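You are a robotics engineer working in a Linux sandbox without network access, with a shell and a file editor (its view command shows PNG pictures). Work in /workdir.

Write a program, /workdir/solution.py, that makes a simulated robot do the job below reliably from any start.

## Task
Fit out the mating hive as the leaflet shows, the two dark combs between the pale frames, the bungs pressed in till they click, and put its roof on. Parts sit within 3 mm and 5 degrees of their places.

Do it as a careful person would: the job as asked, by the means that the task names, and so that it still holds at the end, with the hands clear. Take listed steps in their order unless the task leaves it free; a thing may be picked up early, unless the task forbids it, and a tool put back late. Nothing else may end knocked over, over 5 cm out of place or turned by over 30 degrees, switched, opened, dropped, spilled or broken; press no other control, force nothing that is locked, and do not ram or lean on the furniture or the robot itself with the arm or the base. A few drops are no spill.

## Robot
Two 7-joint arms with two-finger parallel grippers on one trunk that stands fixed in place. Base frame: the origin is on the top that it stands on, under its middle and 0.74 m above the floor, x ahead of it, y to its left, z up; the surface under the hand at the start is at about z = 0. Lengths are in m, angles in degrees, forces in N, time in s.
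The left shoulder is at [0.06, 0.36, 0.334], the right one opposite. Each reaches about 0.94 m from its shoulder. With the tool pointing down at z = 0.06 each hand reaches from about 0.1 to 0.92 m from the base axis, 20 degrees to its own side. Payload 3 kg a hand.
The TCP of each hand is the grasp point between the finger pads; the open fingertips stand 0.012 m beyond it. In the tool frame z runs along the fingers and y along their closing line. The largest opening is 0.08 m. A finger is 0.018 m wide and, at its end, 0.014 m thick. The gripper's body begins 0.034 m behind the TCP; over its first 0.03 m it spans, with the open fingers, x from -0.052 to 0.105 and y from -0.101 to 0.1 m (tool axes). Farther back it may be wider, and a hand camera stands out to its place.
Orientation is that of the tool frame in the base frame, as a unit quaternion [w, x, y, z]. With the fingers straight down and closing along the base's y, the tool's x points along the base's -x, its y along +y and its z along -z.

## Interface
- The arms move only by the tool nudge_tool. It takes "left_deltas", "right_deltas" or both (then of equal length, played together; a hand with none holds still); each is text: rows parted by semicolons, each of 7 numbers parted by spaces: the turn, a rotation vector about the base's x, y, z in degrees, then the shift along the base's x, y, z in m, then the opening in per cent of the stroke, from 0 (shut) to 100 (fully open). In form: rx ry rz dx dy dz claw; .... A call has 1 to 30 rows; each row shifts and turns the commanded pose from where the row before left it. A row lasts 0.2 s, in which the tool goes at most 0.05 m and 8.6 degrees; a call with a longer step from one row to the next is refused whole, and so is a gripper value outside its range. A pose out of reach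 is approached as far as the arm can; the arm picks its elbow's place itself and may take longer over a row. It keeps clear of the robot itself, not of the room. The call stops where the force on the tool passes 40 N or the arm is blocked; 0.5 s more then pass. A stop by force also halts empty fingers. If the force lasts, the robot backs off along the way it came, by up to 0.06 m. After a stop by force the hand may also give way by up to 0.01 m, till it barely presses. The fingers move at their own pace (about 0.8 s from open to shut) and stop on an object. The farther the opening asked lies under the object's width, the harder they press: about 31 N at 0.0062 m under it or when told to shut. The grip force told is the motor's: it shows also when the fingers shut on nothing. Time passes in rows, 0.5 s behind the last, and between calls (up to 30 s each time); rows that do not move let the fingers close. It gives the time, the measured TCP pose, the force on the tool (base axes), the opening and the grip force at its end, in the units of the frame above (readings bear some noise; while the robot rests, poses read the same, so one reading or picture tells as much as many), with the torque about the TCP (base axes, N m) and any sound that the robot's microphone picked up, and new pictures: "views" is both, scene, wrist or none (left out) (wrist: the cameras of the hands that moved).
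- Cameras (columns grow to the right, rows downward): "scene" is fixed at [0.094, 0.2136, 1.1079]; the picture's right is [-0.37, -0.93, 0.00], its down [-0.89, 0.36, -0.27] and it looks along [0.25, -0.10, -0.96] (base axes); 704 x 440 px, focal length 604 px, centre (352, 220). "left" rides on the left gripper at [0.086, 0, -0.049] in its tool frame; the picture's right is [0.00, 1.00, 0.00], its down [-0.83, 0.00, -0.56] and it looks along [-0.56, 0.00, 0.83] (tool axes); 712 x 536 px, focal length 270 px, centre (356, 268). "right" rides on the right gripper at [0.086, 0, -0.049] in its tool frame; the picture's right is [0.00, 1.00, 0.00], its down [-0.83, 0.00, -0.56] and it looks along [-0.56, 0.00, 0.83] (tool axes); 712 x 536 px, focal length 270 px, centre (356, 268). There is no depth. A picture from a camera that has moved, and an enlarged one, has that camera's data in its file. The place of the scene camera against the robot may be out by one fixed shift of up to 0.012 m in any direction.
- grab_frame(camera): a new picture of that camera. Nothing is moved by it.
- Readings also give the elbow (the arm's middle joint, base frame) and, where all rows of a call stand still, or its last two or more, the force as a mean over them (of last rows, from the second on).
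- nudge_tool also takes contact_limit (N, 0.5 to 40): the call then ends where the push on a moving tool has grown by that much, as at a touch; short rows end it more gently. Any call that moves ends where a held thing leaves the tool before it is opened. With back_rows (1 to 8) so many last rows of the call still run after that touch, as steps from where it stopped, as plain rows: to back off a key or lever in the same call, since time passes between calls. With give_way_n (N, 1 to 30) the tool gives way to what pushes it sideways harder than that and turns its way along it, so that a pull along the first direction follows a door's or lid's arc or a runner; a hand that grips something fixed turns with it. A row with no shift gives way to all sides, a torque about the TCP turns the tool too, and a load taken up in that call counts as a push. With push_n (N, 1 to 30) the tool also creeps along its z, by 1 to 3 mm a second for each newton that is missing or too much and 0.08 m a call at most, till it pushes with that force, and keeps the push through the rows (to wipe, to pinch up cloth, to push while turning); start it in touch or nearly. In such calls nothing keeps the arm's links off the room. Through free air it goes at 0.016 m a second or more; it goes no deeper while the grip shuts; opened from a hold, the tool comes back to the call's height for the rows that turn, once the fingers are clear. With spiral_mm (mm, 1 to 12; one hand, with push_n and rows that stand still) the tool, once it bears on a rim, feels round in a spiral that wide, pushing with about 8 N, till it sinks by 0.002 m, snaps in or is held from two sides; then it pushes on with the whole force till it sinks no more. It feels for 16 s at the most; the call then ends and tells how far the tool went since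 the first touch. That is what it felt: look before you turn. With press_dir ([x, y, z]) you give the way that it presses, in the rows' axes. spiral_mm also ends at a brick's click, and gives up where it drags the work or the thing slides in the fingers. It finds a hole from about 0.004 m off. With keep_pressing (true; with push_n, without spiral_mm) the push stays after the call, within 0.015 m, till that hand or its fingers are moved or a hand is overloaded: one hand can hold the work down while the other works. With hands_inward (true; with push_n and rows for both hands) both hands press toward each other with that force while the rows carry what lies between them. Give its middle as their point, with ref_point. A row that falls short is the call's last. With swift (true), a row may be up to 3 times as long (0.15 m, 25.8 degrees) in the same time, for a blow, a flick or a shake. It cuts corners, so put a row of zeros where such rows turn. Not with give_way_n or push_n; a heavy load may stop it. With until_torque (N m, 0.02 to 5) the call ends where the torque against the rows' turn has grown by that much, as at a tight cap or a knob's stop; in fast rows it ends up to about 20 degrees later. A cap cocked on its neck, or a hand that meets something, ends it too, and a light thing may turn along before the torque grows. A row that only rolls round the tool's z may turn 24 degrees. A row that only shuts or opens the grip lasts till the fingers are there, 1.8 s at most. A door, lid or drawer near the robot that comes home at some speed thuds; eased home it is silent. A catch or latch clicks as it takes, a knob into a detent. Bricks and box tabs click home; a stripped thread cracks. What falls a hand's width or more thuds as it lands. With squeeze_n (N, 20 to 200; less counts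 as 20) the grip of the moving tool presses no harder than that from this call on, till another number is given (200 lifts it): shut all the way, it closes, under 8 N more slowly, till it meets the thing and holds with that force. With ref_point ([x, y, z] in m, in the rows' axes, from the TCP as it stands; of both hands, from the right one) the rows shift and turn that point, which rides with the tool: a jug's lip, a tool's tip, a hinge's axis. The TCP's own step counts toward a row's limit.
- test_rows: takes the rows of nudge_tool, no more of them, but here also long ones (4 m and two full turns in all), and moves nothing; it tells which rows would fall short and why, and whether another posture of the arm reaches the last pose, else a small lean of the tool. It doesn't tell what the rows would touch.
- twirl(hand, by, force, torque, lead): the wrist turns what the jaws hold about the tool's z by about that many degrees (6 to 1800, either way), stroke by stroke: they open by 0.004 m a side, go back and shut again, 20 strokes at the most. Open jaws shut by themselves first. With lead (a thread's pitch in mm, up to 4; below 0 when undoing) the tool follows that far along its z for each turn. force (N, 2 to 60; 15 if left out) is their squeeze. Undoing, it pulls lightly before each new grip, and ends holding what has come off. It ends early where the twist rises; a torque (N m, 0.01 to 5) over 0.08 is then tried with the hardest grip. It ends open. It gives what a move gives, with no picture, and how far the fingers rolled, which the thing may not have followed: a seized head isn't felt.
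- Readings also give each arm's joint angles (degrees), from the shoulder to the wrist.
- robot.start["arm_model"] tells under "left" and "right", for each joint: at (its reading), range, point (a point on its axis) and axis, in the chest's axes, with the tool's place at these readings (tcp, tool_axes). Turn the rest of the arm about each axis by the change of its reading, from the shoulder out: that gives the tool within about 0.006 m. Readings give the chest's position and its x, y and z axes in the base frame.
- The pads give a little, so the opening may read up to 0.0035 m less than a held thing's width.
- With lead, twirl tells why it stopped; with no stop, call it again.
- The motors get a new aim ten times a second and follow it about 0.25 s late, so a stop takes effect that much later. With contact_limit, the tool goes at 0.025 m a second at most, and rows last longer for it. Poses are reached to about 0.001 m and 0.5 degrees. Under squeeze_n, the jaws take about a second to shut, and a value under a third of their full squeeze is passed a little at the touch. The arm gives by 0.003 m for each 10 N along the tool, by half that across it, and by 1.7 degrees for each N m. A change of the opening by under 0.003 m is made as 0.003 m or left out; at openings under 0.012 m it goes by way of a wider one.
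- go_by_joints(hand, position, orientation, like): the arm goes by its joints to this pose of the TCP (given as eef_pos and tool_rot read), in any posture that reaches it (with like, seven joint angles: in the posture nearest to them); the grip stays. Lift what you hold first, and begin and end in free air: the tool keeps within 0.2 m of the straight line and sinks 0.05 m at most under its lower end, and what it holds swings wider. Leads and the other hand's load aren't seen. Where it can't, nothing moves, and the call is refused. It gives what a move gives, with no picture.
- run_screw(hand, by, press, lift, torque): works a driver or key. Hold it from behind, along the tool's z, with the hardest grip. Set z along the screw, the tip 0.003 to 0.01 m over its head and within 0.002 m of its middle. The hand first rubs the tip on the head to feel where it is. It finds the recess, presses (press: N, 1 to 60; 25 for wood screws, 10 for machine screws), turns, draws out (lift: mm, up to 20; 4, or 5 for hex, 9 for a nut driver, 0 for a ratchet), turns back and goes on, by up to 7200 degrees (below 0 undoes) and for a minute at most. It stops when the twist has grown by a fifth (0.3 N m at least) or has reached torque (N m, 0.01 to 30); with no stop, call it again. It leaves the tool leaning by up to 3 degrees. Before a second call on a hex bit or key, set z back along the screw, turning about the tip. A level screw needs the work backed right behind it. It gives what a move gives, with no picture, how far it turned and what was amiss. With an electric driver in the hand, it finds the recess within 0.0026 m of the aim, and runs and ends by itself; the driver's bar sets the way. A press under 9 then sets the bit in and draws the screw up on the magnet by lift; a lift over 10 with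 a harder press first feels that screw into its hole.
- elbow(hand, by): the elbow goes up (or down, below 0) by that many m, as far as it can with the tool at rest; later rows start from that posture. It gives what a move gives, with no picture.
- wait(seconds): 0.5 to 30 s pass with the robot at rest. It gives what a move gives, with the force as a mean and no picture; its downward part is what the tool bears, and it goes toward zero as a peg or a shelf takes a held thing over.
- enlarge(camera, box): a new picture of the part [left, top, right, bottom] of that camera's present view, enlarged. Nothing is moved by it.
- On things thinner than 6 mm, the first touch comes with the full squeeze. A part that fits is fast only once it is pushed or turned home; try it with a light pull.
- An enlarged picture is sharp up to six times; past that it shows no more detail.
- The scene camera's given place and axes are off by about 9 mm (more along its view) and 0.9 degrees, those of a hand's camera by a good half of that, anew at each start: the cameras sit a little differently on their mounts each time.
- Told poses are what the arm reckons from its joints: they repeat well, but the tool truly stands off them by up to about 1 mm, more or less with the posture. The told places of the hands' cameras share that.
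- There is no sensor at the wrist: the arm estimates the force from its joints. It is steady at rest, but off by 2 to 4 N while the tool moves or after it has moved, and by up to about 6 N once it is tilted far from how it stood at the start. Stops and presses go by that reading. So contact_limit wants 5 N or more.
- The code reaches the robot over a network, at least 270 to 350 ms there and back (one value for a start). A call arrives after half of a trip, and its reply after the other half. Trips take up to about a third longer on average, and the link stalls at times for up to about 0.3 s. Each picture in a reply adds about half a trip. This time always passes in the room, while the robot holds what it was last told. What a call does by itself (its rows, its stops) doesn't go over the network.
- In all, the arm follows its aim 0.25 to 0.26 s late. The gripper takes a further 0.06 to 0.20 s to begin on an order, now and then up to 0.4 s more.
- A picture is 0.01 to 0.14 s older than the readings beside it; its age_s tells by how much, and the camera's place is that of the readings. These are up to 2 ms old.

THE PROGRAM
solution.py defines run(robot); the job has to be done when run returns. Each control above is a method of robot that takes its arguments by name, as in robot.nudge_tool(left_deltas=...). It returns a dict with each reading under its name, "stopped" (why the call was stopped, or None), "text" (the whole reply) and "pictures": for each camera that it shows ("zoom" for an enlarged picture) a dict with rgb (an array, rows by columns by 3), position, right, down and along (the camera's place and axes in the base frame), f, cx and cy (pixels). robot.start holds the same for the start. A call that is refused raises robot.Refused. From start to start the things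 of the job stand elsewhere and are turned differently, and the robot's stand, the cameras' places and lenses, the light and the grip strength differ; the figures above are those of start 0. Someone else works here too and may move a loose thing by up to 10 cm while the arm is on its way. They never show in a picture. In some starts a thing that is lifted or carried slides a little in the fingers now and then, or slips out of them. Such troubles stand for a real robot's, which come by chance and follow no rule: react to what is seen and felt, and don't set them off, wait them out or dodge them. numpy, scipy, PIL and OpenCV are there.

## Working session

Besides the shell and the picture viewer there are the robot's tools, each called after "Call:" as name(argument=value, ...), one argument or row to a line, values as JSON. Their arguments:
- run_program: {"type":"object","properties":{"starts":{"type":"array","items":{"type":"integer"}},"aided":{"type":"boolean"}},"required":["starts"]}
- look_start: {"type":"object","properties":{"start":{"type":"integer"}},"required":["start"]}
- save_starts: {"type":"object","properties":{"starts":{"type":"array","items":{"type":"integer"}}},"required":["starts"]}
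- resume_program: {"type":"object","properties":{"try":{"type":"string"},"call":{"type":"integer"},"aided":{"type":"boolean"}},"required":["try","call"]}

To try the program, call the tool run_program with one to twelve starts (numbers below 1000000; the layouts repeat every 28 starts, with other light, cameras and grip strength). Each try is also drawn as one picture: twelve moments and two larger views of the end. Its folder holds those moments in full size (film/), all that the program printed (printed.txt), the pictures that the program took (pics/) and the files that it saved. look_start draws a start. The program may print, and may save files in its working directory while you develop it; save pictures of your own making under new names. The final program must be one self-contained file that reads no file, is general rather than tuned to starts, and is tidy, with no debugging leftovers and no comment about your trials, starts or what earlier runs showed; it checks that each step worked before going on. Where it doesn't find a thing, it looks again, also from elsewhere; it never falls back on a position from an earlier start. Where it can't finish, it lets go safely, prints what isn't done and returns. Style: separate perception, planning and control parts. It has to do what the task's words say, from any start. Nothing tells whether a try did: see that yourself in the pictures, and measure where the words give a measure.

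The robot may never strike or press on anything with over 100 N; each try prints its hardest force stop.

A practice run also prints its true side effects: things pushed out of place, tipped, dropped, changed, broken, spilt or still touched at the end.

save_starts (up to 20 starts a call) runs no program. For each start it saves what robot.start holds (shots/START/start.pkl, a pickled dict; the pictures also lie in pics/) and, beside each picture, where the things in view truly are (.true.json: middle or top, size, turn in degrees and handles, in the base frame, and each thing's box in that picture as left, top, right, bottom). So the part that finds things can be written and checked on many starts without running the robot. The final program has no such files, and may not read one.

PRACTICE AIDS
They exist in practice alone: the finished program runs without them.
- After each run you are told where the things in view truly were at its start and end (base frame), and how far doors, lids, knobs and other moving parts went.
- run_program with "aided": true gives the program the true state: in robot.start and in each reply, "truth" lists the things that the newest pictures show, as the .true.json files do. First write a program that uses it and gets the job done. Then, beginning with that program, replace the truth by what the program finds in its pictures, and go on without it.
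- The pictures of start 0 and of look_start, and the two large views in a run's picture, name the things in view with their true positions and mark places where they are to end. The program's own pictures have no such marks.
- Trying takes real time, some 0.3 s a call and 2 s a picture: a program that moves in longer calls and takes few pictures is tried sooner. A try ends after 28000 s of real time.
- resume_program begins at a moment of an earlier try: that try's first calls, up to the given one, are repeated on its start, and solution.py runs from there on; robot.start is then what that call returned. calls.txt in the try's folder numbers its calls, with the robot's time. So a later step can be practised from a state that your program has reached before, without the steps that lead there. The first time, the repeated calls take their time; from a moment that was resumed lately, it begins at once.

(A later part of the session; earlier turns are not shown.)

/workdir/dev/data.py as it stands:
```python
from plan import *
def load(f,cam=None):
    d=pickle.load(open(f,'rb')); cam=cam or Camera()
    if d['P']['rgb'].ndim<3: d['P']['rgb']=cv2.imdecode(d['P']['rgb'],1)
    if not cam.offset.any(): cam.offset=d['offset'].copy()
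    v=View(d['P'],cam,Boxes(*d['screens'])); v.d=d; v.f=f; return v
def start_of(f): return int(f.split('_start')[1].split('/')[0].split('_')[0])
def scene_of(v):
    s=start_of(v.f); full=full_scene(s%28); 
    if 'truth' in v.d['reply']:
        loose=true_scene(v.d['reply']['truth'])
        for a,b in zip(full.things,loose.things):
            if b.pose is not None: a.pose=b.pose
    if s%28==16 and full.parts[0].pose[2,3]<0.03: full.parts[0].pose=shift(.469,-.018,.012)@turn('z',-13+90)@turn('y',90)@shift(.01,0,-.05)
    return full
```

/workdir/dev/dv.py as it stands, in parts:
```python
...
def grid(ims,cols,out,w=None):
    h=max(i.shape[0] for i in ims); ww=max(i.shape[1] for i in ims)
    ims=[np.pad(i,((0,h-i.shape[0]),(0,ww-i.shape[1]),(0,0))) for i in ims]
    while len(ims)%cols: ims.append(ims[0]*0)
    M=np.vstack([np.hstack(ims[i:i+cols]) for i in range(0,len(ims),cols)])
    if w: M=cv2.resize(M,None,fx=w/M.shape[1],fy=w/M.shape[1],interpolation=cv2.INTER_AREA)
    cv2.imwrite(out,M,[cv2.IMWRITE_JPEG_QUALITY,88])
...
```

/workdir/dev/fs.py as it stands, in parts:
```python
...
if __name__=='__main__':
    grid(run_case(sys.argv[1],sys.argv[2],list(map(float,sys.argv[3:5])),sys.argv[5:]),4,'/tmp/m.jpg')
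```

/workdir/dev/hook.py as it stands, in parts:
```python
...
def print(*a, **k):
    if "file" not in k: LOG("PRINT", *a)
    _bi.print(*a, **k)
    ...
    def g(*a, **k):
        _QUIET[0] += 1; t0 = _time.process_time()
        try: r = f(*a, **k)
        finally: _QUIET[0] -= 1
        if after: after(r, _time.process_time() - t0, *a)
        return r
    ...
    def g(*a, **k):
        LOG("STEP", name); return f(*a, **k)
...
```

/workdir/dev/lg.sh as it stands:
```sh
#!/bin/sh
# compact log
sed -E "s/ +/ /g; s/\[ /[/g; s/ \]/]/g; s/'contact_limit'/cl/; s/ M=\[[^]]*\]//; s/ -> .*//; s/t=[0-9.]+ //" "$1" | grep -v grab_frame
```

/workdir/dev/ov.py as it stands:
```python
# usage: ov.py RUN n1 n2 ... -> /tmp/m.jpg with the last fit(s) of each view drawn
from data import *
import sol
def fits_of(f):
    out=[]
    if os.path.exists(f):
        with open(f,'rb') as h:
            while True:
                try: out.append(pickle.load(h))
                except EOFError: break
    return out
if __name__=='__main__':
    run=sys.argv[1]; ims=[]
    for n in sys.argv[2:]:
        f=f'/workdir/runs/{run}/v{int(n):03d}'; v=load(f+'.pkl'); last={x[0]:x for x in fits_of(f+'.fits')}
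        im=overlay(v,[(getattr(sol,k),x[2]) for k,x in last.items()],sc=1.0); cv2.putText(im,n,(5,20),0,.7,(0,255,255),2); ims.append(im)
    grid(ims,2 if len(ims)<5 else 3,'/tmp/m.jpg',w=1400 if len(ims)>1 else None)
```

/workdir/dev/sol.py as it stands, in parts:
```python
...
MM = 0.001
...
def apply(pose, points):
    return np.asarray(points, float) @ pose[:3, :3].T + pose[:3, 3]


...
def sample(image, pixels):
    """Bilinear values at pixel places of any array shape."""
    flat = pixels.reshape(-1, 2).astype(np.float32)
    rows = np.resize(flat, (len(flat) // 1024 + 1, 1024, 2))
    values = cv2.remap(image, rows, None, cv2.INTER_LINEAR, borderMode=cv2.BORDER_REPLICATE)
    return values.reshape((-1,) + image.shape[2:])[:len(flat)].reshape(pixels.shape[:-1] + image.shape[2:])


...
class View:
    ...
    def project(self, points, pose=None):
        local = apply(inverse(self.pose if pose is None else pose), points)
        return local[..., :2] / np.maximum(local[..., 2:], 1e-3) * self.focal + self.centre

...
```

```bash
cd /workdir; sh dev/lg.sh runs/030_start23/log.txt | cut -c1-150 | awk '/flat at/,0' | grep -v go_by | head -70; grep -n "grab_frame" runs/030_start23/log.txt | awk -F'[# ]' '{printf "%s ", $2}'
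```

```text
flat at [480.4 345.9 4.3] [90.51 0.21 -179.98]
8 picks
#48 nudge l n=1 p=[481.3 354. 289.4] F=[2.5 -0.2 -1.6] w=77.9 
 fit EXCLUDER s=3 sup=1.00 n=120 d=[0.24 -0.8 -0.07] r=[-0.39 0.01 -0.08]
#51 nudge l n=8 p=[539.5 363.1 57.9] F=[-0.3 -1.7 -1.4] w=77.9 
 fit EXCLUDER s=3 sup=1.00 n=94 d=[-0.39 -0.56 -0.26] r=[-0.03 -0.14 0.45]
#53 nudge l n=13 {cl: 6.0} p=[539.3 361.7 12.3] F=[2.4 -2.4 -1.1] w=77.9 
#55 nudge l n=1 p=[539.1 362. 12.3] F=[-0.4 -0.8 0.6] w=0.0 
#56 nudge l n=5 p=[539.1 362. 12.3] F=[-0.5 -0.8 0.6] w=0.0 
#58 nudge l n=1 p=[538.6 361.4 12.3] F=[1. -0.3 0.8] w=79.9 
#59 nudge l n=4 p=[539.2 361.3 41.6] F=[-0.8 0.1 -4.8] w=79.9 
#60 nudge l n=1 p=[538.9 361.6 58.1] F=[0. -0.9 -2.7] w=79.9 
#61 nudge l n=8 p=[538.3 361.4 270.3] F=[-0.4 -1.6 -2.2] w=79.9 
STEP look_round
 best EXCLUDER sup=0.00 col=0.00 n=0 [0. 0. 0.] [0. 0. 0.] 1.3s
 free EXCLUDER sup=0.99 col=0.69 n=642 [457.4 366.1 3.9] [90.22 0.03 -177.84] mid [455.26 422.06 3.66] 4.5s
8 picks
#70 nudge l n=1 p=[481.7 351.6 289.4] F=[-2.1 -0.5 -4.1] w=79.9 
 fit EXCLUDER s=3 sup=1.00 n=120 d=[-0. -0.44 -0.13] r=[-0.31 -0.07 -0.22]
#73 nudge l n=8 p=[516.3 384.9 58.] F=[0.3 -0.5 -1.9] w=79.9 
 fit EXCLUDER s=3 sup=1.00 n=92 d=[-0.31 -0.47 -0.12] r=[0.21 -0.13 0.46]
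#75 nudge l n=13 {cl: 6.0} p=[515. 383.9 12.4] F=[0.7 -1.4 -2.1] w=79.9 
#77 nudge l n=1 p=[515.2 384.2 12.3] F=[-1. 0.2 0.3] w=66.0 
#78 nudge l n=1 p=[515.2 384.2 12.3] F=[-0.8 -0.4 -2.3] w=63.0 
#79 nudge l n=1 p=[515.2 384.2 12.3] F=[-0.5 -0.3 -2.4] w=60.1 
#80 nudge l n=1 p=[515.2 384.2 12.3] F=[-0.3 -0.4 -2.5] w=57.1 
#81 nudge l n=1 p=[515.2 384.1 12.3] F=[-0.1 -0.1 -2.3] w=0.0 
#82 nudge l n=5 p=[515.2 384.1 12.3] F=[-0.6 -0.2 -2.5] w=0.0 
#84 nudge l n=1 p=[515. 383.7 12.3] F=[2.3 -0.6 -2.9] w=79.9 
#85 nudge l n=4 p=[514.9 384.1 41.5] F=[1.1 -1. -2.] w=79.9 
#86 nudge l n=1 p=[515. 383.9 57.3] F=[2. -0.7 -1.8] w=79.9 
#87 nudge l n=8 p=[515.3 384.4 270.3] F=[1.2 -2.7 -1.4] w=79.9 
STEP look_round
 best EXCLUDER sup=0.00 col=0.00 n=0 [0. 0. 0.] [0. 0. 0.] 1.3s
 free EXCLUDER sup=0.98 col=0.64 n=642 [427.7 499.2 3.3] [-89.38 0.18 -177.21] mid [430.42 443.32 3.92] 4.1s
8 picks
#96 nudge l n=1 p=[459.4 372.9 289.1] F=[0.3 0.9 -1.4] w=79.9 
 fit EXCLUDER s=3 sup=0.74 n=204 d=[-0.33 0.28 0.64] r=[-0.78 -0.12 0.01]
 fit EXCLUDER s=3 sup=0.75 n=204 d=[-0.01 -0.03 -0.] r=[-0.03 0. -0.]
 best EXCLUDER sup=0.00 col=0.00 n=0 [0. 0. 0.] [0. 0. 0.] 0.6s
#100 nudge l n=3 p=[371. 479.1 58.3] F=[-0.2 0.5 -2.5] w=79.9 
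 fit EXCLUDER s=3 sup=0.99 n=142 d=[-0. 0.78 0.59] r=[0.07 -0.01 -0.01]
#102 nudge l n=12 {cl: 6.0} p=[369.3 479.2 12.4] F=[0.3 -2.6 -2.] w=79.9 stopped in row 12 (left hand): TOUCH 
#104 nudge l n=1 p=[369.3 479.2 12.3] F=[0.8 -1.3 -0.6] w=0.0 
#105 nudge l n=5 p=[369.3 479.2 12.3] F=[1. -1.4 -0.6] w=0.0 
#107 nudge l n=1 p=[369.4 479.3 12.4] F=[1.2 -1.4 -0.3] w=79.9 
#108 nudge l n=4 p=[369.5 479.3 42.4] F=[-0.9 0.6 -3.7] w=79.9 
#109 nudge l n=1 p=[369.4 479. 58.2] F=[-0.7 -1.3 -2.7] w=79.9 
#110 nudge l n=3 p=[369.6 479.5 132.9] F=[-2.1 -0.9 -3.8] w=79.9 
STEP look_round
 best EXCLUDER sup=0.00 col=0.00 n=0 [0. 0. 0.] [0. 0. 0.] 1.7s
 free EXCLUDER sup=0.99 col=0.69 n=644 [459.5 368.1 3.8] [90.08 0.08 -175.42] mid [454.98 423.88 3.72] 4.0s
2 4 7 9 11 13 16 18 20 22 26 28 41 43 45 47 50 52 54 57 63 65 67 69 72 74 76 83 89 91 93 95 99 101 103 106 112 114 116 118 
```

```bash
cd /workdir; cat > dev/pm.py <<'E'
# pm.py RUN cols width n... -> /tmp/m.jpg
from data import *
ims=[]
for n in sys.argv[4:]:
    im=load(f'/workdir/runs/{sys.argv[1]}/v{int(n):03d}.pkl').d['P']['rgb'][...,::-1].copy()
    cv2.putText(im,n,(3,18),0,0.6,(0,255,255),2); ims.append(im)
grid(ims,int(sys.argv[2]),'/tmp/m.jpg',int(sys.argv[3]))
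E
dev/py pm.py 030_start23 2 1424 45 52 54 57
```

```text
(no output)
```

View /tmp/m.jpg

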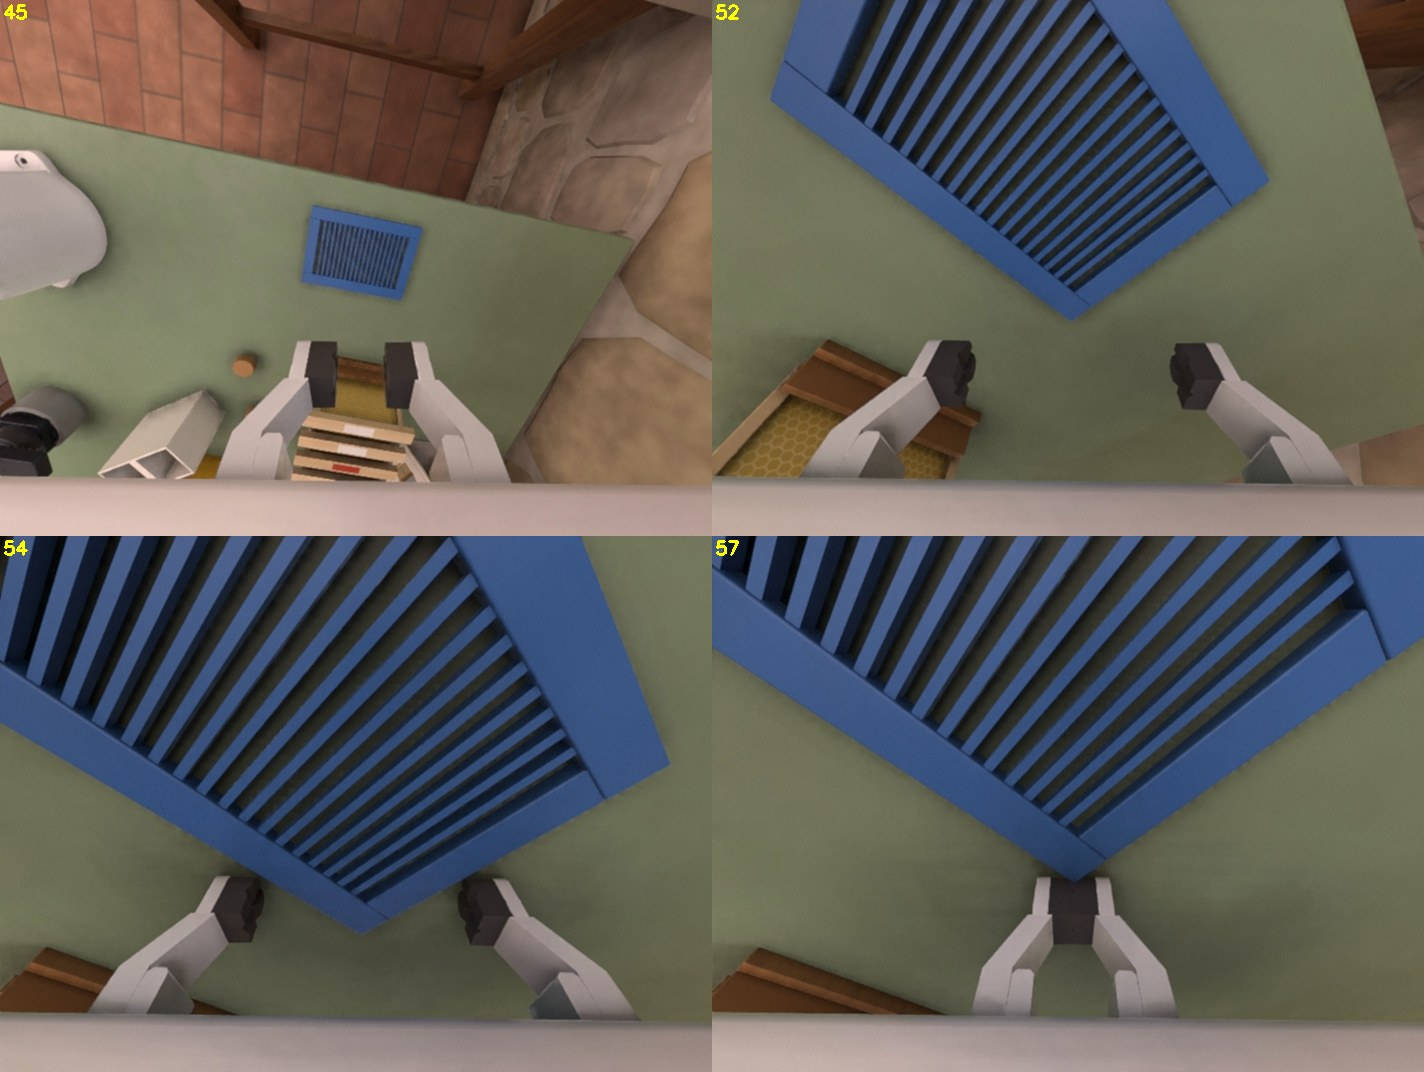

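```bash
cd /workdir/dev; cat > /tmp/x.py <<'E'
from fs import *
from ov import fits_of
# rectify the flat excluder
ims=[]
for n in (50,72,101):
    f=f'/workdir/runs/030_start23/v{n:03d}'; v=load(f+'.pkl'); p=[x for x in fits_of(f+'.fits') if x[0]=='EXCLUDER'][-1][2]
    side=np.sign(p[2,1]); g=np.stack(np.meshgrid(np.arange(-80,80,.25),np.arange(-5,117,.25)),-1)
    P=np.dstack([g[...,0],0*g[...,0]+3*side,g[...,1]])*MM
    im=sample(v.image,v.project(apply(p,P))); ims.append(im[...,::-1].astype(np.uint8))
    b=im[...,2]; dz=np.abs(np.gradient(b[:,120:520].mean(1))); dx=np.abs(np.gradient(b[150:330].mean(0)))
    pk=lambda d,o:[round(o+i*.25,1) for i in range(1,len(d)-1) if d[i]>d[i-1] and d[i]>=d[i+1] and d[i]>.3*d.max()]
    print(pk(dz,-5),pk(dx,-80)[:5],pk(dx,-80)[-5:])
grid(ims,3,'/tmp/m.jpg',1400)
E
./py /tmp/x.py
```

```text
[0.2, 16.0, 96.2, 111.8] [-75.0, -60.8, -56.0, -52.8, -49.2] [49.0, 52.5, 55.8, 61.2, 75.0]
[0.2, 16.0, 96.2, 111.8] [-75.0, -61.0, -56.0, -52.5, -49.2] [49.0, 52.5, 55.8, 61.2, 75.0]
[-3.2, -0.2, 15.8, 96.5, 112.8] [-61.0, -55.2, -51.5, -48.2, -45.0] [49.5, 53.2, 56.2, 61.2, 75.2]
```

```bash
cd /workdir; ls; wc -l src/*.py
```

```text
__pycache__
dev
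pics
runs
shots
solution.py
src
src_026
src_028
start0
   217 src/a_geometry.py
   481 src/b_things.py
   307 src/c_vision.py
   283 src/d_detect.py
   110 src/e_arm.py
   536 src/f_planner.py
   166 src/g_control.py
   413 src/h_job.py
  2513 total
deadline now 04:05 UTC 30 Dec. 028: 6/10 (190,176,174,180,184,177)
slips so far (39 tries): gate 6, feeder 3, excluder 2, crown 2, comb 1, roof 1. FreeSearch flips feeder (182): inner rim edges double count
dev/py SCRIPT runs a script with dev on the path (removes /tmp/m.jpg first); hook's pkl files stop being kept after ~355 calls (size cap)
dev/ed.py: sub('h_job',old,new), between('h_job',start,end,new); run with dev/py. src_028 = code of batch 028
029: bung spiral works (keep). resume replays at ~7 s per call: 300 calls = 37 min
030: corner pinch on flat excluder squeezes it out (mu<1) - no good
```

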